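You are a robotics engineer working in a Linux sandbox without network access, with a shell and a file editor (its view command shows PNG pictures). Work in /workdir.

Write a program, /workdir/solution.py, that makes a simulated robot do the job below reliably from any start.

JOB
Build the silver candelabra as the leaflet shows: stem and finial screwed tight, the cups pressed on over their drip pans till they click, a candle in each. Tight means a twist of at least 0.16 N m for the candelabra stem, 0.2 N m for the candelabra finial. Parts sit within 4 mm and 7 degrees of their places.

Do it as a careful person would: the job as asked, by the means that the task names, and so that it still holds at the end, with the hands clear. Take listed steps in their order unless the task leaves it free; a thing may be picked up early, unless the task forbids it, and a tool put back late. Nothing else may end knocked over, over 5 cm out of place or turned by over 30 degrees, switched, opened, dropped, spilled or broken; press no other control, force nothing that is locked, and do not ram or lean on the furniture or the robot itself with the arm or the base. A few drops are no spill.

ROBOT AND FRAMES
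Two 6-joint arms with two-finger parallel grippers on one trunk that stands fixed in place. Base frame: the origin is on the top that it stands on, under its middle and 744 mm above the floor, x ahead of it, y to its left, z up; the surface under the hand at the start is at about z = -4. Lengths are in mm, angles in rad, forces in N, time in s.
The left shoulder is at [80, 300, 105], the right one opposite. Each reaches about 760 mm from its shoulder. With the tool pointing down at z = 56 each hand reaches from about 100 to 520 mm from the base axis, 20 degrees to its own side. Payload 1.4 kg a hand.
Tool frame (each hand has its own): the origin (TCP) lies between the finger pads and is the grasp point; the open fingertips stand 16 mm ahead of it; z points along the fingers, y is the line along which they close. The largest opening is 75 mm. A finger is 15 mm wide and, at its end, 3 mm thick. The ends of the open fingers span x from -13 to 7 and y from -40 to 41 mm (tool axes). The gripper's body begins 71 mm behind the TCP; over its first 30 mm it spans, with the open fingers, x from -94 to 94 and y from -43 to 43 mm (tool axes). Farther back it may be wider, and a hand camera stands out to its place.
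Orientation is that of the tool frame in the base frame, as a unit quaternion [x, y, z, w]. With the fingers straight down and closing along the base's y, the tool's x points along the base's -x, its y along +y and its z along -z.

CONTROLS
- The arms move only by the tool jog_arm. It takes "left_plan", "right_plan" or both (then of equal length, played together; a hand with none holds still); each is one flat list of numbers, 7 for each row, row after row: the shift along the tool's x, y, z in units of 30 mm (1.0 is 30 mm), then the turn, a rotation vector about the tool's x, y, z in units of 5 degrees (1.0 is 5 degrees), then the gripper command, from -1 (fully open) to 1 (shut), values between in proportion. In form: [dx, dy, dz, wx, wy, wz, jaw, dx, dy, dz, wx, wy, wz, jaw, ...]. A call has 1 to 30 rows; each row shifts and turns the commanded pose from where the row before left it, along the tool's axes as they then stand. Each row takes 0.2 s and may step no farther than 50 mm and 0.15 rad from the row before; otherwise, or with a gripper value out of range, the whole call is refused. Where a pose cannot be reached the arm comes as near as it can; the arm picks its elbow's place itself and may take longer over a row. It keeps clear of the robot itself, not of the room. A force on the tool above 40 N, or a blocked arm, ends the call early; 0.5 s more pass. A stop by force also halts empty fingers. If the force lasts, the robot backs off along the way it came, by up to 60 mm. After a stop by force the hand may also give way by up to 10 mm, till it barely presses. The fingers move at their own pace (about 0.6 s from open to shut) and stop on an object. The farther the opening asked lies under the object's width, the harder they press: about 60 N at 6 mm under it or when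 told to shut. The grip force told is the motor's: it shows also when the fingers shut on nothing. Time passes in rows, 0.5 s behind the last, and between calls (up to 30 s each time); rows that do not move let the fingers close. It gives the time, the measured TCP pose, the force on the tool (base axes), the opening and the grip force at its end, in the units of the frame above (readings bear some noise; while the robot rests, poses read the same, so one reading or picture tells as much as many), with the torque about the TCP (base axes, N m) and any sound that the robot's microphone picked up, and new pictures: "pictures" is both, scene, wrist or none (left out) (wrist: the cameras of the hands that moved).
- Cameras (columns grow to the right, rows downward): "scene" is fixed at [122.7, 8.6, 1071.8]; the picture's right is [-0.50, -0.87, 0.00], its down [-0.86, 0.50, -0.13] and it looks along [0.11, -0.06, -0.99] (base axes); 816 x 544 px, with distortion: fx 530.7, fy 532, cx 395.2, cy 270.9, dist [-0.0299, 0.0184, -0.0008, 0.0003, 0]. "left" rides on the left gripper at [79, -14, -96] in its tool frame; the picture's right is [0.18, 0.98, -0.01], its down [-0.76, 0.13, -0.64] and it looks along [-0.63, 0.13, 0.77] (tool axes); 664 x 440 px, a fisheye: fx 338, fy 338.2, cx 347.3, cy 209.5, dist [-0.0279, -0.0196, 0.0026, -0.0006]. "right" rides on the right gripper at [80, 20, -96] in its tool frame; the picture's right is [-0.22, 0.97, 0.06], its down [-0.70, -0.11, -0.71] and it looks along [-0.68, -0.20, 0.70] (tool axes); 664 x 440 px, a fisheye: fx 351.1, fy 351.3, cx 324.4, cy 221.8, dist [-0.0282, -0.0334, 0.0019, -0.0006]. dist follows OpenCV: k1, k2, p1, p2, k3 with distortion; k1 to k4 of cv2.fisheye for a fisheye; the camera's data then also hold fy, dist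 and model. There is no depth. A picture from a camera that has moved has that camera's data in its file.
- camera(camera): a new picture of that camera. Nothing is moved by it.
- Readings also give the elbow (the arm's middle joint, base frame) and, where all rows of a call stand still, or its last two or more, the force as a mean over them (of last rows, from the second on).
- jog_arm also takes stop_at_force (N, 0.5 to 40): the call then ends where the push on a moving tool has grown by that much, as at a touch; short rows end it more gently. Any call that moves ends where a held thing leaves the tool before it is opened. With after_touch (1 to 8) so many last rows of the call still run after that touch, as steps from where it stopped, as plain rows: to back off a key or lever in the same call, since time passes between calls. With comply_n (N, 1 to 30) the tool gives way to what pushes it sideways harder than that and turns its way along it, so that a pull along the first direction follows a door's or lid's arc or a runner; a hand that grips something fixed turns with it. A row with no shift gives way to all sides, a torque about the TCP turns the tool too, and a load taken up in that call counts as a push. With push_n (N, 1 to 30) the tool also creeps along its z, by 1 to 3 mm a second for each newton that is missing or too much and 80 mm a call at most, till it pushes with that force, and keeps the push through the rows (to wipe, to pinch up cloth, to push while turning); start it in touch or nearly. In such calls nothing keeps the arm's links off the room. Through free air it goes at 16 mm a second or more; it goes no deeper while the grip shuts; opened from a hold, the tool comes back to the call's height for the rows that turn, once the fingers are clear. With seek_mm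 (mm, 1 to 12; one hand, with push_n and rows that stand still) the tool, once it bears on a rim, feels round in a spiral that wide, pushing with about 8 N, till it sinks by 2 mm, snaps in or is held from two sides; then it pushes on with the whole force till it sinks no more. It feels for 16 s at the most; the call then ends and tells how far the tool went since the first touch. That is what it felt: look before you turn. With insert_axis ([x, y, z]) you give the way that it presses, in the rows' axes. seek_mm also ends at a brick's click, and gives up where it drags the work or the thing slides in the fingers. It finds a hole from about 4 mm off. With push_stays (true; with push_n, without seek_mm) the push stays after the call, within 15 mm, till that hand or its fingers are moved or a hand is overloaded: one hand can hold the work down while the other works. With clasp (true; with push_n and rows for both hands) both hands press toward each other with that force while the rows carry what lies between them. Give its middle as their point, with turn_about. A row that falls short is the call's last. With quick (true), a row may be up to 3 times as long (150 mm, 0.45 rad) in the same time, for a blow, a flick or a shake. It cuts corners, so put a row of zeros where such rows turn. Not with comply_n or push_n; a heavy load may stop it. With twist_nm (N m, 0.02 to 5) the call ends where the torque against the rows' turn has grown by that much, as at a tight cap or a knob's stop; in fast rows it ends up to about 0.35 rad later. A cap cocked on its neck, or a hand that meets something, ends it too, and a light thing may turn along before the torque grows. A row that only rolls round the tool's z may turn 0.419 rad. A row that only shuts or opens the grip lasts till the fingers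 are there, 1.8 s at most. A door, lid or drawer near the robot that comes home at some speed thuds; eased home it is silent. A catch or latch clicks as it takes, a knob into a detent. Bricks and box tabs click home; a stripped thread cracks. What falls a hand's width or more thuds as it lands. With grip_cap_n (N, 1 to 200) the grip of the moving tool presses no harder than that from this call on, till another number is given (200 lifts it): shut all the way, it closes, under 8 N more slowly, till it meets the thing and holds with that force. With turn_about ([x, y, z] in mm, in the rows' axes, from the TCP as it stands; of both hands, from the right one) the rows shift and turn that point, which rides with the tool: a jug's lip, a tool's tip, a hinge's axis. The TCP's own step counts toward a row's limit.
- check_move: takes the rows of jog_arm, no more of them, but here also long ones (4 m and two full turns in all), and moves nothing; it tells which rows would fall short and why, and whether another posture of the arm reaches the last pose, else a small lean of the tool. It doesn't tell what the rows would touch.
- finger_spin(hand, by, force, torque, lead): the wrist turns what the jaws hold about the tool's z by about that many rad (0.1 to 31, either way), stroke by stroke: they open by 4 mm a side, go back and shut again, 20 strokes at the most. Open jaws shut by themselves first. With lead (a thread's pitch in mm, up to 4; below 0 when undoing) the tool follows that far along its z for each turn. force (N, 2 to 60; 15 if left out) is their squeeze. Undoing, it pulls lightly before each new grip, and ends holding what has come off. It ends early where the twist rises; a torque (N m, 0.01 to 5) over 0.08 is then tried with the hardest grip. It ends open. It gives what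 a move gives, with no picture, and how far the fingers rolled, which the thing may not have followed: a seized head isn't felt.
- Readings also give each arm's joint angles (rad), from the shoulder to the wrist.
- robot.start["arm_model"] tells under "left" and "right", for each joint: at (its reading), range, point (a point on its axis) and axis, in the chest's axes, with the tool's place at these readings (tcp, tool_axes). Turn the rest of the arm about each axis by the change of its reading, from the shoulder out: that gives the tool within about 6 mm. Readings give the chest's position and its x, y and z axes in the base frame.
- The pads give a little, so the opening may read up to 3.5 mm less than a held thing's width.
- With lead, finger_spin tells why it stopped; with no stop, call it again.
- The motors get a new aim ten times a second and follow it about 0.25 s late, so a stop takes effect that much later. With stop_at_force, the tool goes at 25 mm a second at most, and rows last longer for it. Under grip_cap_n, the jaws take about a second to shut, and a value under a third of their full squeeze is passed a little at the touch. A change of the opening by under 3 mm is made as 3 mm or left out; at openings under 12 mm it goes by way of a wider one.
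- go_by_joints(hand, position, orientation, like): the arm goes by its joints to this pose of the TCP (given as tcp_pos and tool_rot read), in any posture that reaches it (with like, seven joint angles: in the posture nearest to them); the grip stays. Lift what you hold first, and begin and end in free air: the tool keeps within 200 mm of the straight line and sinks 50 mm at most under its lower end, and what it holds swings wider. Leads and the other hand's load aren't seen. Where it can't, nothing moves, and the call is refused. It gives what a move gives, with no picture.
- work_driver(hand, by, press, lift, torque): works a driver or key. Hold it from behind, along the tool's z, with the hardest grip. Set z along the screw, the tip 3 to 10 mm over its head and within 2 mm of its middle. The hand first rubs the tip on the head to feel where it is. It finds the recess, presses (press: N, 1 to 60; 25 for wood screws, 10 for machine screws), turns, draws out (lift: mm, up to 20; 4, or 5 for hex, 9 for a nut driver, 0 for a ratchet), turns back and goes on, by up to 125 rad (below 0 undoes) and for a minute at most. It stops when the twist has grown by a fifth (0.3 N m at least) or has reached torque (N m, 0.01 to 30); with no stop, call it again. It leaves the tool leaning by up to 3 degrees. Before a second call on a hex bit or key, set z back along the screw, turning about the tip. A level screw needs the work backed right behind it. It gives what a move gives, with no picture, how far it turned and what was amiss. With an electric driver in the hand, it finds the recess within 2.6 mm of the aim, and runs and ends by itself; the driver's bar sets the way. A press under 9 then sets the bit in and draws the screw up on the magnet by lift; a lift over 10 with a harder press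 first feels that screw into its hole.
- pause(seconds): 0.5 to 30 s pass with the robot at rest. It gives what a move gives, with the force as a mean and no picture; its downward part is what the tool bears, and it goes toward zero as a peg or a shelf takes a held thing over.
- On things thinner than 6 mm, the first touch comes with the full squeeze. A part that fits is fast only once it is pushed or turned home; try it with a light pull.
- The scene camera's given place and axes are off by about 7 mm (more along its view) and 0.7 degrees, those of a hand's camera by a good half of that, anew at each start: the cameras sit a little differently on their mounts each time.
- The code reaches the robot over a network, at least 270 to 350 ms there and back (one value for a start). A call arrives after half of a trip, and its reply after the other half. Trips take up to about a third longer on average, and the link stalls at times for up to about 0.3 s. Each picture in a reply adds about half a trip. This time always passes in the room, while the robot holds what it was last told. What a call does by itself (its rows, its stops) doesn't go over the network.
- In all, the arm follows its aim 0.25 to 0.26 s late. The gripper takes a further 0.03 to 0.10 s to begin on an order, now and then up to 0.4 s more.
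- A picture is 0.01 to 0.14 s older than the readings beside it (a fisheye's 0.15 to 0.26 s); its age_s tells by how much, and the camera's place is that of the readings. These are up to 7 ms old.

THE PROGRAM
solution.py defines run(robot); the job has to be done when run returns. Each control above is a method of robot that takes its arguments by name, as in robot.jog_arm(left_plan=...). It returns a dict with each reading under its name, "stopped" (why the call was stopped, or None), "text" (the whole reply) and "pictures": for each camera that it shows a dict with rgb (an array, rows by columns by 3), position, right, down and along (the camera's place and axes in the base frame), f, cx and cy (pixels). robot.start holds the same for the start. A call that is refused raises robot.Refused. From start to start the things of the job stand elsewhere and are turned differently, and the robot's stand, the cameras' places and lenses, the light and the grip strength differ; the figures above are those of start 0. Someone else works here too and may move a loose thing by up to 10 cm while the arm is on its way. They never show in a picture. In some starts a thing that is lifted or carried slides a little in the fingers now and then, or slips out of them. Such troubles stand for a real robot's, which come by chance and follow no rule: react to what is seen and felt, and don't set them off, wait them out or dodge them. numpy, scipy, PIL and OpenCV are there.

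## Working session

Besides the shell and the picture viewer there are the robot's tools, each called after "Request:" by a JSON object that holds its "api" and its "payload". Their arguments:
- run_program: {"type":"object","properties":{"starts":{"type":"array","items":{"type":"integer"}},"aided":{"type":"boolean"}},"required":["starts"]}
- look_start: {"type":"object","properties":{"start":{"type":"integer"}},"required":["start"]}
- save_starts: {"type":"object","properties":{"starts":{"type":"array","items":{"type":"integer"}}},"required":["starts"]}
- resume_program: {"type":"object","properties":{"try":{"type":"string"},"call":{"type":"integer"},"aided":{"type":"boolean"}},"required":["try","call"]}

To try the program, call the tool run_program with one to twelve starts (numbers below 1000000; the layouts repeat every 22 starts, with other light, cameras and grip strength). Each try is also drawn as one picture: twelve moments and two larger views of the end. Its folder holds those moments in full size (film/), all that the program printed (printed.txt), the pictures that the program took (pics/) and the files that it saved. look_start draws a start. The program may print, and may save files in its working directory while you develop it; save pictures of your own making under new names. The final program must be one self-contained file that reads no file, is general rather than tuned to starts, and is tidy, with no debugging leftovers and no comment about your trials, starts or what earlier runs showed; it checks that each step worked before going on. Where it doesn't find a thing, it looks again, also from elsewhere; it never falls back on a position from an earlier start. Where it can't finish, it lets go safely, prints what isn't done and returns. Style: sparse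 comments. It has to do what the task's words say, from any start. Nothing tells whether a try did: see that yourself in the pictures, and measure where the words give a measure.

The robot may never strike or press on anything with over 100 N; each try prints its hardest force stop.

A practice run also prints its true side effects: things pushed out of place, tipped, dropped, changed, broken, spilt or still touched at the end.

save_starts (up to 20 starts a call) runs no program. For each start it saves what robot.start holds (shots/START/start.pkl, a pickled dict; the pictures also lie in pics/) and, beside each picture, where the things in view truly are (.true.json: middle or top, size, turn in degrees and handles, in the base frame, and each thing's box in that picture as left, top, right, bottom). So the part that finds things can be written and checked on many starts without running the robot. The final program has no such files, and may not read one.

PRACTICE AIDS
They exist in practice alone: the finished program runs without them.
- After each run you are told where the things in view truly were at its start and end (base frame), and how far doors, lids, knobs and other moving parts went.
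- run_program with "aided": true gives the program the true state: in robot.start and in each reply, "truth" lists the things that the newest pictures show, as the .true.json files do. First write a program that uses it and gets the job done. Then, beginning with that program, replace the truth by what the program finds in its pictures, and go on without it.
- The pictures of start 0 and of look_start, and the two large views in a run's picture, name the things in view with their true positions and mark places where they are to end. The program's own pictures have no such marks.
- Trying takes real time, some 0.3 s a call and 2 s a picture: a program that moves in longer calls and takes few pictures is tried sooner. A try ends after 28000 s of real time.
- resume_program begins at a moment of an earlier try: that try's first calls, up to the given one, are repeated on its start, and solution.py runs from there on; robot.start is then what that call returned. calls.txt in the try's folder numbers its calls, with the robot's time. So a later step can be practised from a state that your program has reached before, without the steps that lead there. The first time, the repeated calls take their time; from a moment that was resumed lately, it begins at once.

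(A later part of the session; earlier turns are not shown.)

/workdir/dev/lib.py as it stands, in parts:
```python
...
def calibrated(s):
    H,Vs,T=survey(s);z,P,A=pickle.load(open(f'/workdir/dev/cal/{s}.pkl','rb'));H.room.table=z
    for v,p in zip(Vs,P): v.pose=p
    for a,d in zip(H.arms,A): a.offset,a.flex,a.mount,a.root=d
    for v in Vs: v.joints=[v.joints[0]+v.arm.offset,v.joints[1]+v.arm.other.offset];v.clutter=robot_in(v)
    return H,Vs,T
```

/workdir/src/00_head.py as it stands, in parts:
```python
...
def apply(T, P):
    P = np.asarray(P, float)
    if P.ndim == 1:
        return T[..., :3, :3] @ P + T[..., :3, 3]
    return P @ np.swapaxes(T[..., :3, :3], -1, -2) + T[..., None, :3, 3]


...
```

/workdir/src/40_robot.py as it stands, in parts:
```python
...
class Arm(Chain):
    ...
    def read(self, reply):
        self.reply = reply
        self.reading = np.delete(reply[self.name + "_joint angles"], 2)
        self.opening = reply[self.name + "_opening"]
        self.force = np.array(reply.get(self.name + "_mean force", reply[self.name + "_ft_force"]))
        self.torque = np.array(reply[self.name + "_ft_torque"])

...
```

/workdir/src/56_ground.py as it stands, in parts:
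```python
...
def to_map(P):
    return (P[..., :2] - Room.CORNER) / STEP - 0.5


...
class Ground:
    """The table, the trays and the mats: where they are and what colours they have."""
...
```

```bash
cd /workdir && cat src/55_calibration.py src/56_ground.py src/70_hands.py src/80_joining.py
```

```text
# ---------------------------------------------------------------- calibration on the grain of the table

def table_grid(step, z):
    x, y = (np.arange(a + step / 2, a + n * Room.CELL, step) for a, n in zip(Room.CORNER, Room.SIZE))
    return np.stack(np.broadcast_arrays(x[:, None], y, z), -1)


def grain(view, scale, wood_only):
    """The picture's texture at that scale, and where it is valid."""
    colour = np.log(blur(view.rgb.astype(np.float32), 1.5) + 8)
    mask = view.usable()
    if wood_only:
        mask = cv2.erode(mask & (colour[..., 0] - colour[..., 2] > 0.1) & (colour[..., 0] > 4.5), np.ones((5, 5)))
    mask = mask.astype(np.float32)
    shade = np.log(view.rgb @ np.float32([0, 0.5, 1]) + 12) * mask

    def smooth(image, sigma):
        return blur(image, sigma * scale) / (blur(mask, sigma * scale) + 1e-6)

    band = (smooth(shade, 0.8) - smooth(shade, 3.5)) * mask
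    return np.dstack([band / np.sqrt(smooth(band * band, 3.5) + 1e-4), mask])


def slip(a, b, reach):
    """Where the middle of patch a lies in patch b, and how sharply in each direction."""
    match = cv2.matchTemplate(b, a[reach:-reach, reach:-reach], cv2.TM_CCORR_NORMED)
    _, top, _, (j, i) = cv2.minMaxLoc(match)
    if top < 0.55 or not (0 < i < 2 * reach and 0 < j < 2 * reach):
        return None
    c = match[i - 1:i + 2, j - 1:j + 2].astype(float)
    mixed = (c[0, 2] + c[2, 0] - c[2, 2] - c[0, 0]) / 4
    bend, axes = np.linalg.eigh([[2 * top - c[0, 1] - c[2, 1], mixed], [mixed, 2 * top - c[1, 0] - c[1, 2]]])
    fine = axes @ (axes.T @ [c[2, 1] - c[0, 1], c[1, 2] - c[1, 0]] / (2 * np.maximum(bend, 0.005)))
    return np.clip(fine, -1, 1) + [i - reach, j - reach], (axes * np.sqrt(np.maximum(bend - 0.02, 0.001) * 2 / (1.05 - top))).T


def ties(views, table, scale, half, reach):
    """Pairs of rays from two views that meet the same spot of the table."""
    sites = table_grid(scale * 12 + 12, table).reshape(-1, 3)
    steps = np.arange(-half - reach, half + reach + 1) * scale
    window = np.stack(np.broadcast_arrays(steps[:, None], steps, 0), -1).reshape(-1, 3)
    seen = [[] for _ in sites]
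    for n, view in enumerate(views):
        texture, rays = grain(view, scale, scale < 3), view.eye - sites
        good = np.nonzero((sample(texture, view.project(sites[None]))[0, :, 1] > 0.9) & (unit(rays)[:, 2] > 0.45))[0]
        if len(good):
            for k, patch in zip(good, sample(texture, view.project(sites[good, None] + window))):
                if patch[:, 1].mean() > 0.7:
                    seen[k].append((rays[k, 2] / norm(rays[k]) ** 2, n, patch[:, 0].reshape(len(steps), -1).copy()))
    found = []
    for site, patches in zip(sites, seen):
        patches.sort(key=lambda p: -p[0])
        for (_, m, a), (_, n, b) in zip(patches, patches[1:]):
            if (match := slip(a, b, reach)) is not None:
                found.append(([m, n], [views[m].local(site), views[n].local(site + [*match[0] * scale, 0])], match[1] / scale))
    if len(found) < 100:
        raise Failed("the table shows too little texture")
    return [np.array(a) for a in zip(*found)]


def calibrate(arms, views):
    """Finds how the arms and cameras are mounted, the joints' offsets and their flex. Returns the table's height."""
    per_arm = np.r_[np.array([0.5, 0.5, 0.8, 2.5, 2, 2.5]) * DEG, [3.5] * 3, [0.3 * DEG] * 3, [0.4] * 6,
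                    10, 3, 3, 0.3 * DEG, 0.8 * DEG]
    per_view = np.array([0.1, 0.1, 0.1, 0.12, 0.2, 0.16]) * DEG
    sigma = np.r_[np.tile(per_arm, 2), 6, np.tile(per_view, len(views))]
    x, guess = np.zeros(len(sigma)), -4.0

    def place_views():
        rates = np.zeros((len(views), 6, len(x)))
        for n, (view, rate) in enumerate(zip(views, rates)):
            arm, k, own = view.arm, 23 * arms.index(view.arm), slice(47 + 6 * n, 53 + 6 * n)
            arm.root, bend = displaced(np.eye(4), np.r_[x[k + 18:k + 23], 0], arm.base), arm.bend(view.joints[0])
            q = view.joints[0] + x[k:k + 6] + x[k + 12:k + 18] * bend + x[own]
            mount, tool = displaced(arm.mount, x[k + 6:k + 12], arm.mount[:3, 3]), arm.forward(q)
            view.pose = tool @ mount
            rate[:, own] = J = arm.jacobian(q, mount[:3, 3]).T
            rate[:, k:k + 23], rate[2, 46] = np.hstack([J, np.kron(np.eye(2), tool[:3, :3]), J * bend, np.eye(6, 5)]), -1
            rate[:3, k + 21:k + 23] = np.cross(np.eye(2, 3), view.eye - arm.base).T
        return rates.reshape(-1, len(x))

    rates = place_views()
    for scale, half, reach, limits in ((4, 10, 12, (20, 10, 5, 3, 2)), (2, 12, 5, (10, 5, 3, 2)), (1, 14, 3, (5, 3, 2, 2))):
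        pairs, rays, sharpness = ties(views, guess + x[46], scale, half, reach)
        for limit in limits:
            poses = np.array([v.pose for v in views])[pairs]
            heights, d = poses[..., 2, 3:] - guess - x[46], (poses[..., :3, :3] @ rays[..., None])[..., 0]
            d *= -heights / d[..., 2:]
            gap = -np.diff((poses[..., :3, 3] + d)[..., :2], axis=1)
            moves = np.eye(3)[:2] + (d[..., :2] / heights)[..., None] * UP
            J = np.concatenate([moves, np.cross(d[..., None, :], moves)], -1) * np.array([1, -1])[:, None, None]
            J[..., 2] -= gap / (2 * heights)
            J, gap = sharpness[:, None] @ J, (sharpness @ gap.swapaxes(1, 2))[..., 0]
            weight = 1 / (1 + (norm(gap) / limit) ** 2)
            A = np.zeros((len(pairs), 2, len(views), 6), np.float32)
            A[np.arange(len(pairs))[:, None], :, pairs] = J * weight[:, None, None, None]
            A = A.reshape(2 * len(pairs), -1).astype(float)
            x -= np.linalg.solve(rates.T @ (A.T @ A) @ rates + np.diag(sigma ** -2),
                                 rates.T @ (A.T @ (gap * weight[:, None]).ravel()) + x / sigma ** 2)
            rates = place_views()
        DEBUG.append((len(pairs), np.median(norm(gap)), x.copy()))
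    for arm, own in zip(arms, x[:46].reshape(2, 23)):
        arm.offset, arm.flex = own[:6], arm.flex * (1 + own[12:18])
        arm.mount = displaced(arm.mount, own[6:12], arm.mount[:3, 3])
    for view in views:
        view.joints = [view.joints[0] + view.arm.offset, view.joints[1] + view.arm.other.offset]
        view.clutter, view.mask = robot_in(view), None
    return guess + x[46]
DEBUG=[]


# ---------------------------------------------------------------- telling things from the ground

STEP = 2
TONE_LOW, TONE_BIN, TONE_BINS = np.array([2.2, -0.9, -1.1]), np.array([0.06, 0.012, 0.016]), (60, 140, 130)


def tones(view):
    """Log brightness, red over green and blue over green, with the hand's grey as neutral."""
    L = np.log(blur(view.rgb.astype(np.float32), 0.7) + 10)
    return np.dstack([L[..., 1], L[..., 0] - L[..., 1], L[..., 2] - L[..., 1]]) - view.arm.cast


def tone_bins(values):
    return np.ravel_multi_index(np.moveaxis(((values - TONE_LOW) / TONE_BIN).astype(int), -1, 0), TONE_BINS, "clip")


def from_above(view, P):
    """Where the points lie in the picture, and how well it shows them from above."""
    uv, rays = view.project(P), view.eye - P
    return uv, sample(view.usable(), uv) * np.maximum(unit(rays)[..., 2], 0) ** 2 * np.minimum(300 / norm(rays), 1.5)


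def flatten(view, image, z):
    """The image as a map of the level z, and its weight."""
    uv, weight = from_above(view, table_grid(Room.CELL, z))
    fine = cv2.resize(np.dstack([uv, cv2.erode(weight, None)]).astype(np.float32), None, None, *[Room.CELL / STEP] * 2)
    return sample(image, fine[..., :2]), fine[..., 2]


def disc(diameter):
    return cv2.getStructuringElement(cv2.MORPH_ELLIPSE, (diameter // STEP | 1,) * 2)


def grown(mask, by):
    return (cv2.dilate if by > 0 else cv2.erode)(mask.astype(np.uint8), disc(2 * abs(by))) > 0


def to_map(P):
    return (P[..., :2] - Room.CORNER) / STEP - 0.5


def from_map(cells):
    return (np.asarray(cells) + 0.5) * STEP + Room.CORNER


def footprint(parts, margin):
    mask = np.zeros([int(n * Room.CELL / STEP) for n in Room.SIZE], np.uint8)
    for part in parts:
        cv2.fillConvexPoly(mask, cv2.convexHull(to_map(apply(part.pose, part.shape.sparse))[:, ::-1].round().astype(np.int32)), 1)
    return grown(mask, margin)


def rectangles(mask, z):
    """Poses and sizes of the large patches of a mask, largest first."""
    labels = ndimage.label(grown(grown(mask, -4), 4))[0]
    areas = np.bincount(labels.ravel())[1:] * STEP ** 2
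    for k in np.argsort(-areas)[:(areas > 8000).sum()]:
        middle, size, angle = cv2.minAreaRect(from_map(np.argwhere(labels == k + 1)).astype(np.float32))
        yield frame(about(2, (angle + 90 * (size[0] < size[1])) * DEG), [*middle, z]), sorted(size, reverse=True)


class Ground:
    """The table, the trays and the mats: where they are and what colours they have."""

    def __init__(self, arms, views, table):
        for arm in arms:
            own = [v for v in views if v.arm is arm]
            palm = own[0].pixels(apply(inv(arm.mount), [[(8, y, z) for y in range(-20, 21, 4) for z in (-66, -76)]]))
            arm.cast += np.median([sample(tones(v), palm)[0] for v in own], axis=(0, 1)) * [0, 1, 1]
        sums = 0
        for view in views:
            _, red, blue = np.moveaxis(tones(view), -1, 0)
            layers = np.dstack([grain(view, 1.2, False)[..., 0], (blue - red > 0.2) & (blue > 0.08),
                                (red < -0.14) & (blue < 0.03)])
            flat, w = flatten(view, layers, table)
            sums += np.dstack([flat, w * flat[..., 0] ** 2, w, np.ones_like(w)]) * w[..., None]
        t, blue, green, tt, ww, w = np.moveaxis(sums, -1, 0)
        # Only the grain of the table itself agrees between the views.
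        agreement = blur(t * t - tt, 3) / (blur(w * w - ww, 3) + 0.02)
        pose, size = next(rectangles(grown(grown(agreement > 0.3, 20), -20), table))
        self.table, self.top = table, (np.abs(apply(inv(pose), table_grid(STEP, 0))[..., :2]) < np.array(size) / 2).all(-1)
        blue, green = blue / (w + 0.05) * self.top, green / (w + 0.05) * self.top
        self.trays = [self.fit_tray(views, pose) for pose, size in rectangles(blue > 0.6, table) if size[0] > 250][:2]
        self.mats = [Part("mat", pose, Shape(slab(size[0], -size[1] / 2, size[1] / 2, 0, 6)))
                     for pose, size in rectangles(green > 0.6, table)]
        self.wood = self.top & (agreement > 0.3) & ~footprint(self.trays + self.mats, 8)
        self.surprise = {arm: self.learn([v for v in views if v.arm is arm], (self.wood, blue > 0.7, green > 0.8))
                         for arm in arms}

    def fit_tray(self, views, pose):
        near = best_views(views, pose[:3, 3], 5)
        pose = fit(near, Shape(slab(324, -114, 114, 0, 8)), pose, freedom([4, 4, 0], [0, 0, 1.5]))[0]
        options = [Part(kind, pose @ frame(about(2, turn))) for kind in ("pan tray", "arm tray") for turn in (0, np.pi)]
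        return max(options, key=lambda tray: evidence(near, *tray.body))

    def learn(self, views, masks):
        """A table of how unlike the ground each colour is."""
        counts = np.zeros((len(masks), np.prod(TONE_BINS)), np.float32)
        for view in views:
            flat, w = flatten(view, tones(view), self.table)
            for count, mask in zip(counts, masks):
                count += np.bincount(tone_bins(flat[grown(mask, -2) & (w > 0.08)]), minlength=len(count))
        surprise = np.ones(counts.shape[1], np.float32)
        for count in counts[counts.sum(1) > 500]:
            density = np.log(ndimage.gaussian_filter(count.reshape(TONE_BINS), 1).ravel() + 1e-6)
            usual = np.average(density, weights=count)
            surprise = np.minimum(surprise, np.clip((usual - density - 1.5) / 3, 0, 1))
        return surprise.astype(np.float32)

    def things(self, view):
        """For each pixel, how much it looks like silver, like a candle, and unlike the ground."""
        values, edges = tones(view), view.tensor()[..., 0]
        red, odd = np.clip((values[..., 1] - 0.35) / 0.25, 0, 1), self.surprise[view.arm][tone_bins(values)]
        return np.dstack([(0.6 * odd + 0.4 * edges / (edges + 4)) * (1 - cv2.dilate(red, None)), red, odd])

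    def volume(self, views, levels):
        """What the views agree on, at each height over the table."""
        sums = np.zeros((len(levels), *self.top.shape, 4), np.float32)
        for view in views:
            things = np.dstack([self.things(view), view.usable()])
            for total, z in zip(sums, levels):
                flat, w = flatten(view, things, self.table + z)
                total += flat * w[..., None]
        return sums[..., :3] / (sums[..., 3:] + 0.05)


def best_views(views, point, count):
    """Views that show the point well and from different sides."""
    merit = np.array([np.sqrt(from_above(v, point + 12 * np.array([[[1, 0, 0], [-1, 1, 0], [-1, -1, 0], UP]]))[1]).mean()
                      / norm(v.eye - point) ** 0.5 for v in views])
    ways, chosen = unit([v.eye - point for v in views]), []
    while len(chosen) < count and merit.max() > 1e-6:
        chosen.append(merit.argmax())
        merit *= np.minimum(1, norm(ways - ways[chosen[-1]]) / 0.5) ** 0.5
    return [views[k] for k in chosen]


# ---------------------------------------------------------------- handling parts

class Hands:
    def __init__(self, robot):
        self.robot = robot
        self.arms = [Arm(name, robot) for name in SIDE]
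        self.arms[0].other, self.arms[1].other = self.arms[::-1]
        self.room = Room(self.arms)

    def look(self, arm):
        arm.send([], 1, pictures="wrist")
        view = View(arm.reply["pictures"][arm.name])
        view.arm, view.pose = arm, arm.pose() @ arm.mount
        view.joints, view.openings = [arm.joints(), arm.other.joints()], [arm.opening, arm.other.opening]
        view.clutter = robot_in(view)
        return view

    def other(self, arm):
        return next(a for a in self.arms if a is not arm)

    def move(self, arm, q):
        for tried in range(3):
            if not arm.aim_known:
                arm.settle()
            try:
                arm.bias *= np.exp(-2 * norm(q - arm.joints()))
                arm.follow(arm.rows_through(self.room.route(arm, q, tried)), rest=0)
                arm.settle()
                return arm.learn(q)
            except Failed:
                if tried == 2:
                    raise

    def park(self, arm):
        if np.abs(arm.joints() - PARKED).max() > 0.1:
            self.move(arm, PARKED)

    def neighbours(self, *parts):
        return [p.body for p in self.room.parts if p not in parts and norm(p.centre - parts[0].centre) < 200]

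    def pick(self, arm, part, grasp):
        grasps = GRASPS[part.kind]
        arm.jaw = grasps.opening[grasp[0]]
        self.move(arm, arm.inverse(part.pose @ grasps.poses[grasp] @ BACK))
        view = self.look(arm)
        part.pose, score = fit([view], part.shape, part.pose, freedom([3, 3, 1], [1, 1, 3]), self.neighbours(part))
        tool = part.pose @ grasps.poses[grasp]
        arm.follow(arm.line(tool, 8), rest=1)
        arm.trim(tool, (0, 0, 10), (2, 2, 1.5, 3, 3, 3), 2)
        arm.grip(0, grasps.force, rest=3)
        arm.part, arm.hold = part, inv(arm.pose()) @ part.pose
        arm.follow(arm.line(shifted(tool, 40 * UP)))
        self.find_hold(arm, self.look(arm), 2)

    def find_hold(self, arm, view, doubt=1.0):
        part, tool = arm.part, arm.pose()
        free = freedom(doubt * np.array([1.5, 0.7, 1.5]), doubt * np.array([1.5, 3, 1.5]), tool[:3, :3])
        part.pose, score = fit([view], part.shape, tool @ arm.hold, free, centre=apply(inv(arm.hold), (0, 0, 8)))
        arm.hold = inv(tool) @ part.pose
        return score

    def release(self, arm):
        part, tool = arm.part, arm.pose()
        arm.part, arm.drive = None, np.zeros(6)
        arm.send([arm.reading], 1)
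        arm.grip(arm.opening + (10 if part.kind == "arm" else 16))
        arm.follow(arm.line(tool @ BACK, 10))


# ---------------------------------------------------------------- putting parts together

# For each kind: where it sits on its host, how deep it goes in, how far above its place
# it comes to rest by itself, the height of its lower end, and whether that end is a peg.
JOINTS = {"stem": ((0, 0, 34), 13.5, 5.5, 0, False),
          "hub": ((0, 0, 85), 18.7, 0, 0, False),
          "finial": ((0, 0, 22), 11.5, 6.5, 0, False),
          "arm": ((SOCKET_RADIUS, 0, 22), 19.8, 0, -19.8, True),
          "pan": ((ARM_SPAN, 0, 23.5), 16.2, 0, 0, False),
          "cup": ((ARM_SPAN, 0, 25.8), 13.9, 3, 0, False),
          "candle": ((0, 0, 20), 18, 0, 0, True)}
HOVER = 22.0


class Seat:
    def __init__(self, kind, host, turn=0.0):
        place, self.depth, self.proud, end, self.peg = JOINTS[kind]
        self.kind, self.host, self.tip = kind, host, end * UP
        self.offset = frame(about(2, turn)) @ frame(p=place)

    @property
    def pose(self):
        return self.host.pose @ self.offset

    @property
    def mouth(self):
        return apply(self.pose, self.tip + self.depth * UP)

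    def above(self):
        """Where the part waits before it goes in; the arms keep away from the finial."""
        return self.pose @ frame(p=(8 * (self.kind == "arm"), 0, self.depth + HOVER + 12 * (self.kind == "hub")))

    def miss(self, pose):
        """Where the part's lower end is, seen from where it belongs."""
        return apply(inv(self.pose) @ pose, self.tip) - self.tip


class Fitter(Hands):
    def built(self):
        return [p for p in self.room.parts if p.placed]

    def locate(self, views, seat, free, others=()):
        """How the candelabra lies off where it was thought to be, judged near the seat."""
        near = [p for p in self.built() if p is seat.host or norm(p.centre - seat.mouth) < 70]
        hiding = [p.body for p in self.built() if p not in near]
        return fit(views, [p.body for p in near], np.eye(4), free, [*hiding, *others], seat.mouth)

    def shift_built(self, change):
        for part in self.built():
            part.pose = change @ part.pose

    def watch(self, arm, seat):
        """Brings the other hand's camera to where it sees the joint from the side."""
        helper, focus = self.other(arm), seat.mouth
        tool = seat.pose @ frame(p=seat.depth * UP) @ inv(arm.hold)
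        own = unit(apply(tool, arm.mount[:3, 3]) - focus)
        seated = seat.pose @ inv(arm.hold)
        arm.next_postures = [q for q in arm.inverse(np.array([seated, seated @ BACK])) if play(q) > -0.5]

        def rate(eyes):
            way = unit(eyes - focus)
            return norm(eyes - focus) / 150 + 4 * (way @ own) ** 4 + 4 * (way[:, 2] - 0.5) ** 2

        Q, eyes, cost = (a[:60] for a in self.room.viewpoints(helper, focus, rate))
        if not len(Q):
            return None
        points = np.vstack([apply(tool @ arm.hold, arm.part.shape.sparse), apply(seat.host.pose, seat.host.shape.sparse)])
        weights = np.exp(-norm(points - focus) / 20)
        bodies = [*hand_bodies(tool, arm.opening), (Balls(*arm_balls(arm, arm.joints())), np.eye(4)),
                  *(p.body for p in self.built() if p is not seat.host)]
        hidden = [np.average(concealed(points, eye, bodies + hand_bodies(helper.forward(q), helper.opening), 3),
                             weights=weights) for q, eye in zip(Q, eyes)]
        self.move(helper, Q[np.argmin(cost + 8 * np.array(hidden))])
        return helper

    def gauge(self, arm, helper, seat, doubt=1.0):
        """Measures the held part and its seat against each other."""
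        part, own = arm.part, self.look(arm)
        self.find_hold(arm, own, doubt)
        change, score = self.locate([own], seat, freedom(1.5 * doubt, 0), [part.body])
        self.shift_built(change)
        if helper:
            side = self.look(helper)
            for shift, turn in ((4, 1.5), (1, 0.5)):
                side.pose = inv(self.locate([side], seat, freedom(shift, 0.3), [part.body])[0]) @ side.pose
                change, score = self.locate([own, side], seat, freedom(0.7, [0.3, 0.3, turn]), [part.body])
                self.shift_built(change)
            part.pose = fit([own, side], part.shape, part.pose, freedom(2.5, 2.5), self.neighbours(part))[0]
            arm.hold = inv(arm.pose()) @ part.pose
        return score

    def engage(self, arm, helper, seat, tried):
        """Lands the part tilted a little short of the mouth and slides it till its edge catches."""
        def tool(aside, height, leaning):
            where = seat.tip + aside + (seat.depth + height) * UP
            lean = rotation(np.cross(UP, way) * (7 if seat.peg else -7) * DEG * leaning)
            return seat.pose @ frame(lean, where) @ frame(p=-seat.tip) @ inv(arm.hold)

        ways = []
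        for turn in (-45, 45, 0, -90, 90) if seat.kind == "arm" else range(0, 360, 45):
            way = about(2, turn * DEG)[:, 0]
            Q = arm.inverse(np.array([tool(-3 * way, 4, 1), tool(4 * way, -5, 1)]))
            cost = strain(Q).max()
            if cost < 99:
                cost += crowding(self.room.clearance(arm, Q, arm.opening, self.built()).min() - 0.5)
            ways.append((cost + sum(1 + way @ old for old in tried) + len(ways) / 100, way))
        way = min(ways, key=lambda w: w[0])[1]
        tried.append(way)

        def tip():
            return apply(arm.hold, seat.tip)

        for height in (24, 3.5) if seat.kind == "hub" and len(tried) == 1 else (3.5,):
            start = tool(-2.5 * way * (seat.kind != "hub"), height, 1)
            arm.follow(arm.line(start, 5))
            arm.learn(arm.inverse(start))
            arm.trim(start, tip(), (2, 2, 2, 3, 3, 3), 2)
        self.gauge(arm, helper, seat, 0.6)
        arm.trim(tool(-2.5 * way, 3, 1), tip())
        self.report(arm, seat, "start")
        here = seat.miss(arm.pose() @ arm.hold)
        landing = np.linspace(here[2] - seat.depth, -2, 5)[1:]
        path = [tool(-2.5 * way, h, 1) for h in landing] + [tool(s * way, -1, 1) for s in np.linspace(-2.5, 6, 9)]
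        arm.follow(arm.inverse(np.array(path)), np.r_[0, 0, 0, 0.5, 1.5, [2] * 8], tip(), rest=0)
        self.report(arm, seat, "slid")
        here = seat.miss(arm.pose() @ arm.hold)
        aside, height = here * [1, 1, 0], here[2] - seat.depth
        path = [tool(aside + 3 * (1 - t) * way, height - 1 - 3 * t, 1 - t) for t in np.linspace(0, 1, 7)[1:]]
        arm.follow(arm.inverse(np.array(path)), 2, tip(), rest=1)
        self.report(arm, seat, "upright")
        here = seat.miss(arm.pose() @ arm.hold)
        if here[2] < seat.depth - 2.8 and norm(here[:2]) < 5:
            return True
        arm.follow(arm.line(tool(here * [1, 1, 0], 6, 0), 4), rest=0)
        return False

    def sink(self, arm, seat, push=3.0):
        """Pushes the engaged part down, rocking it where it sticks. Returns how high it stays."""
        rocking = 0
        for _ in range(12):
            before = seat.miss(arm.pose() @ arm.hold)
            t = np.linspace(0, 1, 13 if rocking else 5)[1:, None]
            circle = np.c_[np.cos(3 * np.pi * t), np.sin(3 * np.pi * t), 0 * t] * np.minimum(1, 5 * t * (1 - t) * 1.5)
            step = np.clip(before[2] - seat.proud + 1, 1, 3 if rocking else 7)
            poses = frame(rotation(circle * rocking * 2 * DEG), seat.tip + before - step * t * UP) @ frame(p=-seat.tip)
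            arm.follow(arm.inverse(seat.pose @ poses @ inv(arm.hold)), push + rocking, apply(arm.hold, seat.tip), 1)
            self.report(arm, seat, f"sink {rocking}")
            height = seat.miss(arm.pose() @ arm.hold)[2]
            if height < before[2] - 1.2:
                rocking = 0
            elif height < seat.proud + 1.5 or rocking == 2:
                break
            else:
                rocking += 1
            if height < -4:
                break
        return height
```

```bash
cd /workdir && cat dev/build.sh dev/hook.py dev/lib.py dev/x0.py dev/x2.py dev/x4.py dev/t6.py dev/mock.py dev/t1.py
```

```text
cd /workdir; cat src/*.py dev/hook.py $(for f in $@; do echo dev/$f.py; done) > solution.py; python3 -c "import runpy;runpy.run_path('solution.py')"


import pickle,time,os
np.set_printoptions(precision=1,suppress=True,linewidth=200)
def overlay(v,bodies,n=330,others=()):
    P,T,w=visible_edges(v,bodies,[*others,*v.clutter]);A=np.vstack([apply(p,s.sparse) for s,p in bodies]);P0=(A.min(0)+A.max(0))/2
    z=unit(P0-v.eye);x=unit(np.cross(v.pose[:3,1],z));y=np.cross(z,x);Dd=norm(P0-v.eye)
    pr=lambda Q:np.c_[Q@x,Q@y]*(Dd/(Q@z))[:,None]
    half=np.abs(pr(A-v.eye)).max()*1.15
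    g=np.linspace(-half,half,n);uv=v.project(P0+g[None,:,None]*x+g[:,None,None]*y).astype(np.float32)
    im=cv2.remap(np.ascontiguousarray(v.rgb[...,::-1]),uv[...,0],uv[...,1],cv2.INTER_CUBIC)
    for a,b in zip((pr(P-v.eye)/half+1)/2*(n-1),w): cv2.circle(im,tuple(np.round(a*8).astype(int).tolist()),5,(0,0,255) if b==1 else (0,200,0),-1,cv2.LINE_AA,3)
    return im
class Spy:
    n=0;t0=time.time();truth=[];now=0;busy=0
    def __init__(s,robot): s.r=robot;s.start=dict(robot.start);s.Refused=robot.Refused
    def __getattr__(s,name):
        def f(**k):
            t=time.time();Spy.n+=1
            try: r=getattr(s.r,name)(**k)
            except s.Refused as e: note('!! refused',name,str(e)[:140]);raise
            Spy.busy+=time.time()-t;Spy.now=r.get('time',Spy.now)
            if r.get('pictures'): Spy.truth=r.get('truth') or []
            ex={a:b for a,b in r.items() if not a.startswith(('left_','right_','chest')) and a not in('text','time','pictures','truth','taken','arm_model') and 'joints allow' not in a and b}
            if ex: note('!!',str(ex)[:160])
            return r
        return f
def note(*a):
    with open('log.txt','a') as f: print('%d t%.0f'%(Spy.n,Spy.now),*a,file=f)
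def say(*names):
    for t in Spy.truth:
        if any(n in t['name'] for n in names): note('   T',t['name'],t['centre'],t['yaw'],t['tilt'])
def state(a,tag=''): note(a.name[0],tag,a.pose()[:3,3],'lag',(a.aim-a.reading)/DEG,'F',a.force,(a.torque*100).round().astype(int),'o',a.opening)
_fit=fit
def fit(views,group,pose,free,others=(),*a,**k):
    T,s=_fit(views,group,pose,free,others,*a,**k)
    if len(views)<3 and free.shape[1] and not k.get('thin',1)>1:
        g=[(group,np.eye(4))] if isinstance(group,Shape) else group;nm=[n for n in SHAPES if SHAPES[n] is g[-1][0]][0] if isinstance(group,Shape) else 'host'
        c=apply(g[-1][1],g[-1][0].centre);note('  fit%d'%len(views),nm,'%.2f'%s,apply(T,c)-apply(pose,c),rotvec(T[:3,:3]@pose[:3,:3].T)/DEG)
        for v in views: cv2.imwrite('f%04d_%s.jpg'%(getattr(v,'n',0),nm),overlay(v,[(sh,T@o) for sh,o in g],others=others))
    return T,s
_look=Hands.look
def look(self,arm):
    v=_look(self,arm);v.n=Spy.n
    pickle.dump(dict(pic=dict(arm.reply['pictures'][arm.name],rgb=cv2.imencode('.png',v.rgb[...,::-1])[1]),tool=arm.pose(),mount=arm.mount,opening=arm.opening,hold=arm.hold,held=arm.part and arm.part.kind,arm=arm.name,q=arm.joints(),offset=arm.offset,q2=self.other(arm).joints(),o2=self.other(arm).opening,truth=Spy.truth,parts=[(p.kind,p.pose,p.placed) for p in self.room.parts]),open('v%04d.pkl'%Spy.n,'wb'))
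    return v
Hands.look=look
def save(J):
    R=J.room;ix=lambda p:('part',R.parts.index(p)) if isinstance(p,Part) and p in R.parts else None if isinstance(p,Part) else p
    pickle.dump(dict(arms=[{k:ix(v) for k,v in a.__dict__.items() if k not in('robot','reply')} for a in J.arms],map=(R.table,(R.floor-R.table).astype(np.int8),R.heights.astype(np.int16)),
      parts=[{k:ix(v) for k,v in p.__dict__.items() if k not in('shape','views')} for p in R.parts]),open('s%04d.pkl'%Spy.n,'wb'))
def restore(cls,robot,path):
    robot=Spy(robot);robot.start['pictures']=pickle.load(open('/workdir/shots/0/start.pkl','rb'))['pictures'];J=cls(robot);S=pickle.load(open('/workdir/runs/'+path,'rb'));Spy.n=int(path[-8:-4])
    J.room.set_map(*S['map']);J.room.parts[:]=[Part(d['kind'],d['pose']) for d in S['parts']]
    for o,d in zip(J.arms+J.room.parts,S['arms']+S['parts']): o.__dict__.update({k:J.room.parts[v[1]] if isinstance(v,tuple) and v[:1]==('part',) else v for k,v in d.items()})
    return J
_send=Arm.send
def send(self,aims,rest=2,**o):
    try: _send(self,aims,rest,**o)
    finally:
        with open('sends.pkl','ab') as f: pickle.dump(dict(n=Spy.n,t=Spy.now,h=self.name,aim=self.aim,read=self.reading,q=self.joints(),F=self.force,M=self.torque,o=self.opening,jaw=self.jaw,g=self.reply[self.name+'_grasp_force'],rows=len(aims),rest=rest,held=self.part and self.part.kind),f)
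Arm.send=send
_settle=Arm.settle
def settle(self):
    a=self.reading;_settle(self);d=(self.reading-a)/DEG
    if np.abs(d).max()>1.8: note('settle moved',d,'lag',(self.aim-self.reading)/DEG)
Arm.settle=settle
def report(self,arm,seat,t): p=arm.pose()@arm.hold;note('  ',t,seat.miss(p),'tilt',rotvec(seat.pose[:3,:3].T@p[:3,:3])/DEG,'F',arm.force)
Fitter.report=report
import sys,pickle,time,glob,os
for f in sorted(glob.glob('/workdir/src/*.py')): exec(compile(open(f).read(),f,'exec'))
np.set_printoptions(precision=2,suppress=True,linewidth=170)
_h=open('/workdir/dev/hook.py').read();exec(_h[_h.index('def overlay'):_h.index('class Spy')])
def paste(rows,out='/tmp/m.png'):
    R=[np.hstack([np.pad(i,((0,max(j.shape[0] for j in r)-i.shape[0]),(0,0),(0,0))) for i in r]) for r in rows if r]
    cv2.imwrite(out,np.vstack([np.pad(i,((0,0),(0,max(j.shape[1] for j in R)-i.shape[1]),(0,0))) for i in R]))
def sends(run):
    o=[];f=open(sorted(glob.glob(f'/workdir/runs/{run}*/sends.pkl'))[0],'rb')
    while f.peek(1): o.append(pickle.load(f))
    return o
def loadview(path):
    d=pickle.load(open(path,'rb'));p=dict(d['pic']);p['rgb']=cv2.imdecode(p['rgb'],1)[...,::-1];v=View(p);v.d=d
    if d.get('tool') is not None:
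        v.pose=d['tool']@d['mount'];v.clutter=hand_bodies(d['tool'],d['opening'])
        if 'q2' in d:
            o=Chain([h for h in SIDE if h!=d['arm']][0]);v.clutter+=hand_bodies(o.forward(d['q2']),d['o2'])+[(Balls(*arm_balls(o,d['q2'])),np.eye(4))]
    return v
def V(run,n): return loadview(glob.glob('/workdir/runs/%03d*/v%04d.pkl'%(run,n))[0])
def survey(s):
    S=pickle.load(open(f'/workdir/shots/{s}/start.pkl','rb'))
    class Rb: start=S
    H=Hands(Rb());Vs=[];T={}
    for f in sorted(glob.glob(f'/workdir/runs/02[34]_start{s}/v*.pkl')):
        v=loadview(f);v.arm=[a for a in H.arms if a.name==v.d['arm']][0];v.joints=[v.d['q'],v.d['q2']];v.openings=[v.d['opening'],v.d['o2']];Vs.append(v)
        v.clutter=robot_in(v)
        for t in v.d['truth']: T[(t['name'],tuple(np.round(np.array(t['centre'])/1)))]=t
    return H,Vs,list(T.values())
def calibrated(s):
    H,Vs,T=survey(s);z,P,A=pickle.load(open(f'/workdir/dev/cal/{s}.pkl','rb'));H.room.table=z
    for v,p in zip(Vs,P): v.pose=p
    for a,d in zip(H.arms,A): a.offset,a.flex,a.mount,a.root=d
    for v in Vs: v.joints=[v.joints[0]+v.arm.offset,v.joints[1]+v.arm.other.offset];v.clutter=robot_in(v)
    return H,Vs,T
def setup(robot):
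    robot=Spy(robot);robot.start['pictures']=pickle.load(open('/workdir/shots/0/start.pkl','rb'))['pictures'];J=Hands(robot);Spy.n=88
    S=pickle.load(open('/workdir/shots/0/start.pkl','rb'));P0=pickle.load(open('/workdir/dev/P0.pkl','rb'));log=pickle.load(open('/workdir/runs/012_start0/log.pkl','rb'))
    for a,o,t,r in zip(J.arms,([.9,-.17,-.2,-1.15,1.03,.83],[-.4,-.2,.2,-.2,.65,2.63]),([2.4,-1,-6.9],[2.5,-.7,-2.2]),([-.42,-.3,0],[-.22,.26,.06])):
        M=inv(a.forward(np.delete(S[a.name+'_joint angles'],2)))@View(S['pictures'][a.name]).pose
        a.mount=frame(rotation(np.array(r)*DEG)@M[:3,:3],M[:3,3]+t);a.offset=np.array(o)*DEG;a.aim=[e['qc'] for e in log if e['h']==a.name][-1];a.jaw=a.opening
    F=frame(p=[422.6,-21,-4]);P=J.room.parts
    P+=[Part('foot',F),Part('stem',shifted(F,34*UP))]+[Part(k,T) for k in ('hub','finial','arm','pan','cup','candle') for T in P0[k]]
    P+=[Part('pan',frame(p=p)) for p in ([222,-206,12],[463,-199,12])]+[Part('candle',frame(p=p)) for p in ([224,-329,4],[387,-353,4],[467,-351,4])]
    for c,az in (([184,-121,9],-122),):
        R=about(2,az*DEG)@about(1,77*DEG);P.append(Part('cup',frame(R,c-R@SHAPES['cup'].centre)))
    X,Y=np.meshgrid(*[Room.CORNER[i]+8*np.arange(Room.SIZE[i])+4 for i in (0,1)],indexing='ij')
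    J.room.set_map(-4,8*((X>192)&(X<510)&((abs(Y+270)<110)|(abs(Y-240)<105))),np.clip((X-505)*2.5,0,300)*(abs(Y)<215))
    return J
def choose(J,part,seat,mouth,arms=None):
    o=[]
    for a in arms or J.arms:
        A=hold_costs(J.room,a,part,part.pose,40);B=hold_costs(J.room,a,part,seat,mouth+20,np.isfinite(A.min(1)));c=A.min(1)+B.min(1)+GRASPS[part.kind].cost;k=c.argmin()
        o.append((c[k],a,(k,A[k].argmin()),(k,B[k].argmin())));note(part.kind,a.name,'pick %.1f both %.1f'%(A.min(),c[k]),k,(seat@GRASPS[part.kind].poses[k,B[k].argmin()])[:3,[0,2]].T.ravel())
    return min(o,key=lambda t:t[0])[1:]
def aligned(arm,seat):
    p=arm.pose()@arm.hold
    if arm.part.kind in('arm','hub'): return seat
    return frame(between(p[:3,2],seat[:3,2])@p[:3,:3],seat[:3,3])
def refit(J,view,group,free):
    B=group[0].pose;T,s=fit([view],[(p.shape,inv(B)@p.pose) for p in group],B,free,J.neighbours(*group))
    for p in group: p.pose=T@inv(B)@p.pose
def bring(J,part,host,rel,mouth,group,arms=None):
    arm,g,h=choose(J,part,host.pose@rel,mouth,arms);J.park([a for a in J.arms if a is not arm][0]);J.pick(arm,part,g);state(arm,'picked');G=GRASPS[part.kind].poses
    arm.hold=arm.hold@G[g]@inv(G[h]);J.move(arm,arm.inverse(shifted(host.pose@rel,(mouth+20)*UP)@inv(arm.hold)))
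    v=J.look(arm);J.find_hold(arm,v);refit(J,v,group,freedom([2,2,1.5],0));save(J);return arm
def insert(J,arm,host,rel,mouth,group,miss=(0,0,0),push=2,see=True):
    tipp=(0,0,-18.5) if arm.part.kind=='arm' else (0,0,0)
    for k in range(2 if see else 1):
        seat=aligned(arm,host.pose@rel);tip=apply(arm.hold,tipp);j=arm.jacobian(arm.joints(),tip)[1];dq=-6/j[2]
        goal=shifted(seat@frame(p=mouth*UP),miss)@inv(arm.hold);q=arm.inverse(goal);q[1]-=dq;goal=arm.forward(q)
        if not k: arm.follow(arm.line(goal,5))
        n=Spy.n;arm.trim(goal,tip);note('trim',Spy.n-n,apply(arm.pose(),tip)-apply(goal,tip))
        if see and not k: v=J.look(arm);J.find_hold(arm,v,.5);refit(J,v,group,freedom([1.5,1.5,1],0));say(arm.part.kind,host.kind)
    where=lambda:apply(inv(seat),apply(arm.pose(),tip))-tipp
    def rep(t): note('  ',t,where(),'tilt',rotvec((arm.pose()@arm.hold)[:3,:3]@seat[:3,:3].T)/DEG,'F',arm.force)
    q=arm.joints();arm.drive=np.array([0,1.,0,0,0,0]);d=(where()[2]-mouth+4)/6*dq
    arm.send([arm.aim_for(q+np.eye(6)[1]*d*t,arm.drive) for t in (.25,.5,.75,1)],1);rep('shoulder')
    r=0
    for i in range(12):
        z=where()[2]
        if z<-3: break
        t=np.linspace(0,1,4 if not r else 15)[1:];lat=r*np.c_[np.cos(t*4*np.pi),np.sin(t*4*np.pi),0*t]*np.minimum(1,np.minimum(4*t,7*(1-t)))[:,None]
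        arm.follow(list(arm.inverse(shifted(seat,miss)@frame(p=(z-(5*t if not r else 1+0*t))[:,None]*UP+lat)@inv(arm.hold))),push,tip,rest=1);rep('r%.1f'%r)
        if where()[2]>z-1.5:
            if where()[2]<1.5 or r>5: break
            r+=2
        else: r=0
def screw(J,part,host,n=22,arms=None):
    G=GRASPS[part.kind];best=(-99,);A=np.arange(-180,180,5)*DEG
    for a in arms or J.arms:
        az=heading(part.pose[:3,3]-a.base)
        for k in range(len(G.cost)):
            T=frame(about(2,A+az),part.pose[:3,3])@G.poses[k,0];Q=a.inverse(T);ok=strain(Q)<.6
            if not ok.any(): continue
            ok[ok]=J.room.clearance(a,Q[ok],G.width[k]+14)>1
            lab,m=ndimage.label(ok)
            for i in range(1,m+1):
                ix=np.nonzero(lab==i)[0];sc=min(len(ix),36)-4*G.cost[k]
                if sc>best[0]: best=(sc,a,k,ix,A+az)
    _,a,k,ix,A=best;ix=ix[max(0,(len(ix)-36)//2):][:36];A=A[ix][::-1];note('screw',a.name,k,(A[0]-A[-1])/DEG)
    J.park([b for b in J.arms if b is not a][0]);tool=lambda t,z=0:frame(about(2,t),part.pose[:3,3]+np.multiply.outer(z,UP))@G.poses[k,0]
    a.jaw=G.width[k]+14;mid=A.mean();J.move(a,a.inverse(tool(mid)@BACK));v=J.look(a)
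    part.pose,s=fit([v],part.shape,part.pose,freedom(1.5,0),J.neighbours(part));say(part.kind)
    a.follow(a.line(tool(mid),10),rest=0);at=mid;hard=0
    for i in range(n):
        a.follow(a.rows_through(a.inverse(tool(np.linspace(at,A[0],8)))),rest=0);a.settle();back=a.torque[2];p0=apply(a.pose(),apply(inv(tool(A[0])),part.pose[:3,3]+40*UP))-part.pose[:3,3]
        a.grip(0,200)
        if a.opening<5: break
        z=-(A[0]-A)/(2*np.pi)*1.25
        try: a.follow(a.rows_through(a.inverse(tool(A,z))),1.5,rest=0,twist_nm=.25)
        except Failed:
            state(a,'stop');c=apply(a.pose(),apply(inv(G.poses[k,0]),40*UP));T=a.pose()
            for d in (3,6):
                a.follow([a.inverse(turned(T,about(2,-t*DEG),c)) for t in (d-2,d-1,d)]);state(a,'more')
            a.drive*=0;a.send([a.reading]);a.grip(G.width[k]+20);a.settle();at=A[np.argmin(norm(a.inverse(tool(A))-a.joints()))];break
        tq=a.torque[2]
        note(' stroke',i,'back %.2f tq %.2f'%(back,tq),p0,apply(a.pose(),apply(inv(tool(A[0])),part.pose[:3,3]+40*UP))-part.pose[:3,3],a.force,a.opening)
        a.grip(G.width[k]+14);at=A[-1];hard+=tq>.25
        if hard>2: break
    a.follow(a.rows_through(a.inverse(tool(np.linspace(at,mid,8)))),rest=0);a.follow(a.line(a.pose()@BACK,10));v=J.look(a);refit(J,v,J.room.parts[:4],freedom([5,5,.5],[0,0,10]));say(part.kind,'foot','hub');save(J)
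def fetch(J,part,seat,arms=None):
    for a in J.arms: a.next_postures=[]
    arm,g,h=choose(J,part,seat.pose,seat.depth,arms);J.park(J.other(arm));J.pick(arm,part,g);state(arm,'picked');G=GRASPS[part.kind].poses
    arm.hold=arm.hold@G[g]@inv(G[h]);J.move(arm,arm.inverse(seat.above()@inv(arm.hold)));save(J);return arm
def join(J,arm,seat):
    helper=J.watch(arm,seat);note('helper eye',apply(helper.pose(),helper.mount[:3,3])-seat.mouth,'own',apply(arm.pose(),arm.mount[:3,3])-seat.mouth);J.gauge(arm,helper,seat)
    tried=[]
    for i in range(4):
        if J.engage(arm,helper,seat,tried): break
    else: raise Failed('no')
    J.sink(arm,seat);J.gauge(arm,helper,seat);J.report(arm,seat,'seen');save(J)
def leave(J,arm,seat):
    part=arm.part;J.release(arm);V=[J.look(arm),J.look(J.other(arm))];J.shift_built(J.locate(V[:1],seat,freedom(1.5,0),[part.body])[0])
    V[1].pose=inv(J.locate(V[1:],seat,freedom(4,.3),[part.body])[0])@V[1].pose
    part.pose=fit(V,part.shape,seat.pose,freedom([1,1,3],2),J.neighbours(part))[0];part.placed=True;save(J)
    for t in Spy.truth:
        if t['centre'][2]>100 and t['name'][-3:] not in('ial','tem'): note('   T',t['name'],t['centre'],t['yaw'],t['tilt'])
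def run(robot):
    J=restore(Fitter,robot,'021_start0/s0376.pkl');P=J.room.parts;foot,stem,hub,fin=P[:4];L,R=J.arms
    b=[p for p in P if p.kind=='arm'][1];b.pose=b.pose@frame(p=2*UP);s=Seat('cup',b);a=R;cup=a.part
    for i in range(2): J.gauge(a,L,s,2)
    J.report(a,s,'seen');say('cup','pan')
    for f in (0,5,9,13,17,21,25,29,0):
        a.drive=np.zeros(6);a.follow([a.joints()]*3,f,apply(a.hold,s.tip));J.report(a,s,'push %d o%.1f'%(f,a.opening))
        if a.reply.get('heard'): a.follow([a.joints()]*3);break
    J.gauge(a,L,s,2);J.report(a,s,'seen');leave(J,a,s)
    p=[p for p in P if p.kind=='candle'][0];s=Seat('candle',cup);a=fetch(J,p,s);join(J,a,s);leave(J,a,s)
LOOKOUTS = ((0.1, 1.35, 1.43, 1.25, -0.7), (-0.3, 1.66, 1.43, 1.44, 0.15),
            (0.12, 1.27, 1.35, 1.05, 1.95), (-0.1, 1.75, 1.44, 2.1, -1.88))
SWEEP = {"left": np.linspace(1.2, -0.8, 12), "right": np.linspace(1.2, -1.5, 16)}
def run(robot):
    J=Fitter(Spy(robot));room=J.room
    X,Y=np.meshgrid(*[Room.CORNER[i]+8*np.arange(Room.SIZE[i])+4 for i in (0,1)],indexing='ij')
    room.set_map(0,0*X,np.where(X>540,300,112)*(X>60))
    for a in J.arms: a.jaw=14.;J.park(a)
    for a in J.arms:
        for k,az in enumerate(SWEEP[a.name]):
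            q=np.r_[az,LOOKOUTS[(3-k)%4]];c=room.clearance(a,q[None],75.,now=True)[0]
            if c<1.5: note('skip',a.name,k,c);continue
            J.move(a,q);J.look(a);state(a,'%d c%.1f'%(k,c))
        J.park(a)
    print('real',time.time()-Spy.t0,'busy',Spy.busy)
exec(open('/workdir/dev/lib.py').read())
R=[]
for s in map(int,sys.argv[1:]):
    H,Vs,T=calibrated(s)
    t=time.time();G=Ground(H.arms,Vs,H.room.table);t1=time.time();F=G.volume(Vs,np.arange(5,40,6));print(t1-t,time.time()-t1,[p.kind for p in G.trays])
    M=F.max(0);im=np.clip(np.dstack([M[...,0],M[...,0],M[...,0]+M[...,1]])*255,0,255).astype(np.uint8);im[~G.top]//=2
    for p in G.trays+G.mats:
        for a in to_map(apply(p.pose,p.shape.skin)).round().astype(int): im[min(a[0],495),min(a[1],855)]=(255,100,0)
    R.append(im[::-1,::-1])
paste([R[i:i+2] for i in range(0,len(R),2)])
import sys,os,pickle,io,contextlib,numpy as np,shutil
G={};exec(compile(open('/workdir/solution.py').read(),'/workdir/solution.py','exec'),G)
class M:
    class Refused(Exception): pass
    def __init__(s):
        S=pickle.load(open('/workdir/shots/0/start.pkl','rb'));s.c={h:G['Chain'](h) for h in G['SIDE']};s.start=s.r=S
        if len(sys.argv)==3: S.update(pickle.load(open(f'/workdir/runs/{sys.argv[1]}/log.pkl','rb'))[int(sys.argv[2])-1])
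        if len(sys.argv)==2:
            for a in pickle.load(open(f'/workdir/runs/{sys.argv[1]}','rb'))['arms']: S[a['name']+'_joint angles']=np.insert(a['aim'],2,0)
        for k in ('pics','h','qc','jaw'): S.pop(k,0)
    def jog_arm(s,**k):
        for h,c in s.c.items():
            T=c.forward(np.array(s.r[h+'_joint angles'])[[0,1,3,4,5,6]])
            for r in np.reshape(k.get(h+'_plan',[]),(-1,7)):
                assert np.linalg.norm(r[:3])<=5/3 and (np.linalg.norm(r[3:6])<=1.718 or np.abs(r[:5]).max()<1e-9),r
                T=T@G['frame'](G['rotation'](r[3:6]*np.radians(5)),r[:3]*30);s.r[h+'_opening']=max(20,37.5*(1-r[6]));s.r['time']+=.2
            s.r[h+'_joint angles']=np.insert(c.inverse(T),2,0)
        s.r['time']+=.85;return dict(s.r)
    def __getattr__(s,n): return lambda **k:dict(s.r)
G['_fit']=lambda v,g,p,*a,**k:(p,.5);_e=G['Fitter'].engage;G['Fitter'].engage=lambda *a:_e(*a) or True
shutil.rmtree('/tmp/mock',ignore_errors=True);os.makedirs('/tmp/mock');os.chdir('/tmp/mock')
G['run'](M());print('mock ok')
exec(open('/workdir/dev/lib.py').read())
for s in map(int,sys.argv[1:]):
    H,Vs,T=survey(s);t=time.time();DEBUG.clear();z=calibrate(H.arms,Vs);x=DEBUG[-1][2]
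    tz=[t['foot_top_z'][0] for t in T if t['name'].endswith('foot')][0]
    print(s,'dz %.1f'%(z-tz),end='; ');np.save(f'/tmp/x{s}.npy',x)
    pickle.dump((z,[v.pose for v in Vs],[(a.offset,a.flex,a.mount,a.root) for a in H.arms]),open(f'/workdir/dev/cal/{s}.pkl','wb'))
```

```bash
cd /workdir && export OMP_NUM_THREADS=1 && cat > dev/t7.py <<'E'
exec(open('/workdir/dev/lib.py').read())
_r=rectangles
def rectangles(m,z):
    o=list(_r(m,z));LOG.append((m,[(p[:2,3].round(),np.round(s)) for p,s in o]));return iter(o)
R=[]
for s in map(int,sys.argv[1:]):
    H,Vs,T=calibrated(s);LOG=[]
    G=Ground(H.arms,Vs,H.room.table);print(s,[p.kind for p in G.trays],'top',LOG[0][1][0][1],'blue',[b for a,b in LOG[1][1]],'green',[b for a,b in LOG[2][1]],flush=True)
    im=(np.dstack([LOG[1][0],LOG[2][0],G.wood])*200).astype(np.uint8);im[G.top]+=40
    for p in G.trays+G.mats:
        for a in to_map(apply(p.pose,p.shape.skin)).round().astype(int): im[min(a[0],495),min(a[1],855)]=(255,255,255)
    cv2.imwrite(f'/tmp/g{s}.png',im[::-1,::-1])
E
(python3 dev/t7.py $(seq 0 10) > /tmp/a.txt & python3 dev/t7.py $(seq 11 21) > /tmp/b.txt; wait; cat /tmp/a.txt /tmp/b.txt | sed 's/array//g' | cut -c1-170)
```

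```text
0 ['arm tray', 'pan tray'] top [1248.  829.] blue [([332., 229.]), ([330., 227.])] green [([337., 273.])]
1 ['arm tray', 'pan tray'] top [1717.  830.] blue [([330., 246.]), ([329., 228.])] green [([333., 271.]), ([335., 236.])]
2 ['arm tray', 'pan tray'] top [1353.  859.] blue [([330., 229.]), ([330., 226.])] green [([335., 270.])]
3 ['arm tray', 'pan tray'] top [1333.  819.] blue [([334., 229.]), ([334., 227.])] green [([334., 271.])]
4 ['arm tray', 'pan tray'] top [1287.  846.] blue [([329., 228.]), ([329., 228.])] green [([335., 270.])]
5 ['arm tray', 'pan tray'] top [1313.  844.] blue [([329., 232.]), ([330., 228.])] green [([334., 270.])]
6 ['arm tray', 'pan tray'] top [1479.  840.] blue [([334., 228.]), ([331., 229.])] green [([333., 271.]), ([335.,  69.])]
7 ['arm tray'] top [1461.  847.] blue [([327., 225.]), ([187., 150.])] green [([334., 272.])]
8 ['arm tray', 'pan tray'] top [1370.  867.] blue [([329., 228.]), ([329., 227.])] green [([334., 271.])]
9 ['arm tray', 'pan tray'] top [1585.  864.] blue [([329., 226.]), ([328., 226.])] green [([332., 271.]), ([332., 168.])]
10 ['arm tray', 'pan tray'] top [1349.  833.] blue [([330., 228.]), ([330., 229.])] green [([335., 270.])]
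11 ['pan tray'] top [1326.  866.] blue [([269., 228.])] green [([292., 127.]), ([239., 119.])]
12 ['arm tray', 'pan tray'] top [1492.  833.] blue [([330., 228.]), ([331., 227.])] green [([336., 271.]), ([338.,  74.])]
13 ['arm tray', 'pan tray'] top [1456.  847.] blue [([330., 227.]), ([330., 227.])] green [([335., 270.]), ([333.,  47.])]
14 ['arm tray', 'pan tray'] top [1199.  890.] blue [([330., 228.]), ([329., 225.])] green [([240., 180.]), ([245., 154.])]
15 ['arm tray', 'pan tray'] top [1408.  840.] blue [([331., 227.]), ([332., 229.])] green [([334., 271.])]
16 ['arm tray', 'pan tray'] top [1574.  854.] blue [([329., 228.]), ([330., 228.])] green [([332., 270.]), ([331., 160.])]
17 ['arm tray', 'pan tray'] top [1495.  847.] blue [([329., 227.]), ([330., 228.])] green [([335., 271.]), ([338.,  66.])]
18 ['arm tray', 'pan tray'] top [1485.  838.] blue [([330., 227.]), ([329., 228.])] green [([335., 270.]), ([332.,  81.])]
19 ['arm tray', 'pan tray'] top [1493.  862.] blue [([330., 229.]), ([331., 228.])] green [([332., 274.]), ([329.,  98.])]
20 ['arm tray', 'pan tray'] top [1698.  829.] blue [([330., 235.]), ([330., 226.])] green [([333., 271.]), ([333., 213.])]
21 ['arm tray', 'pan tray'] top [1496.  846.] blue [([330., 226.]), ([331., 230.])] green [([335., 271.]), ([334.,  84.])]
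```

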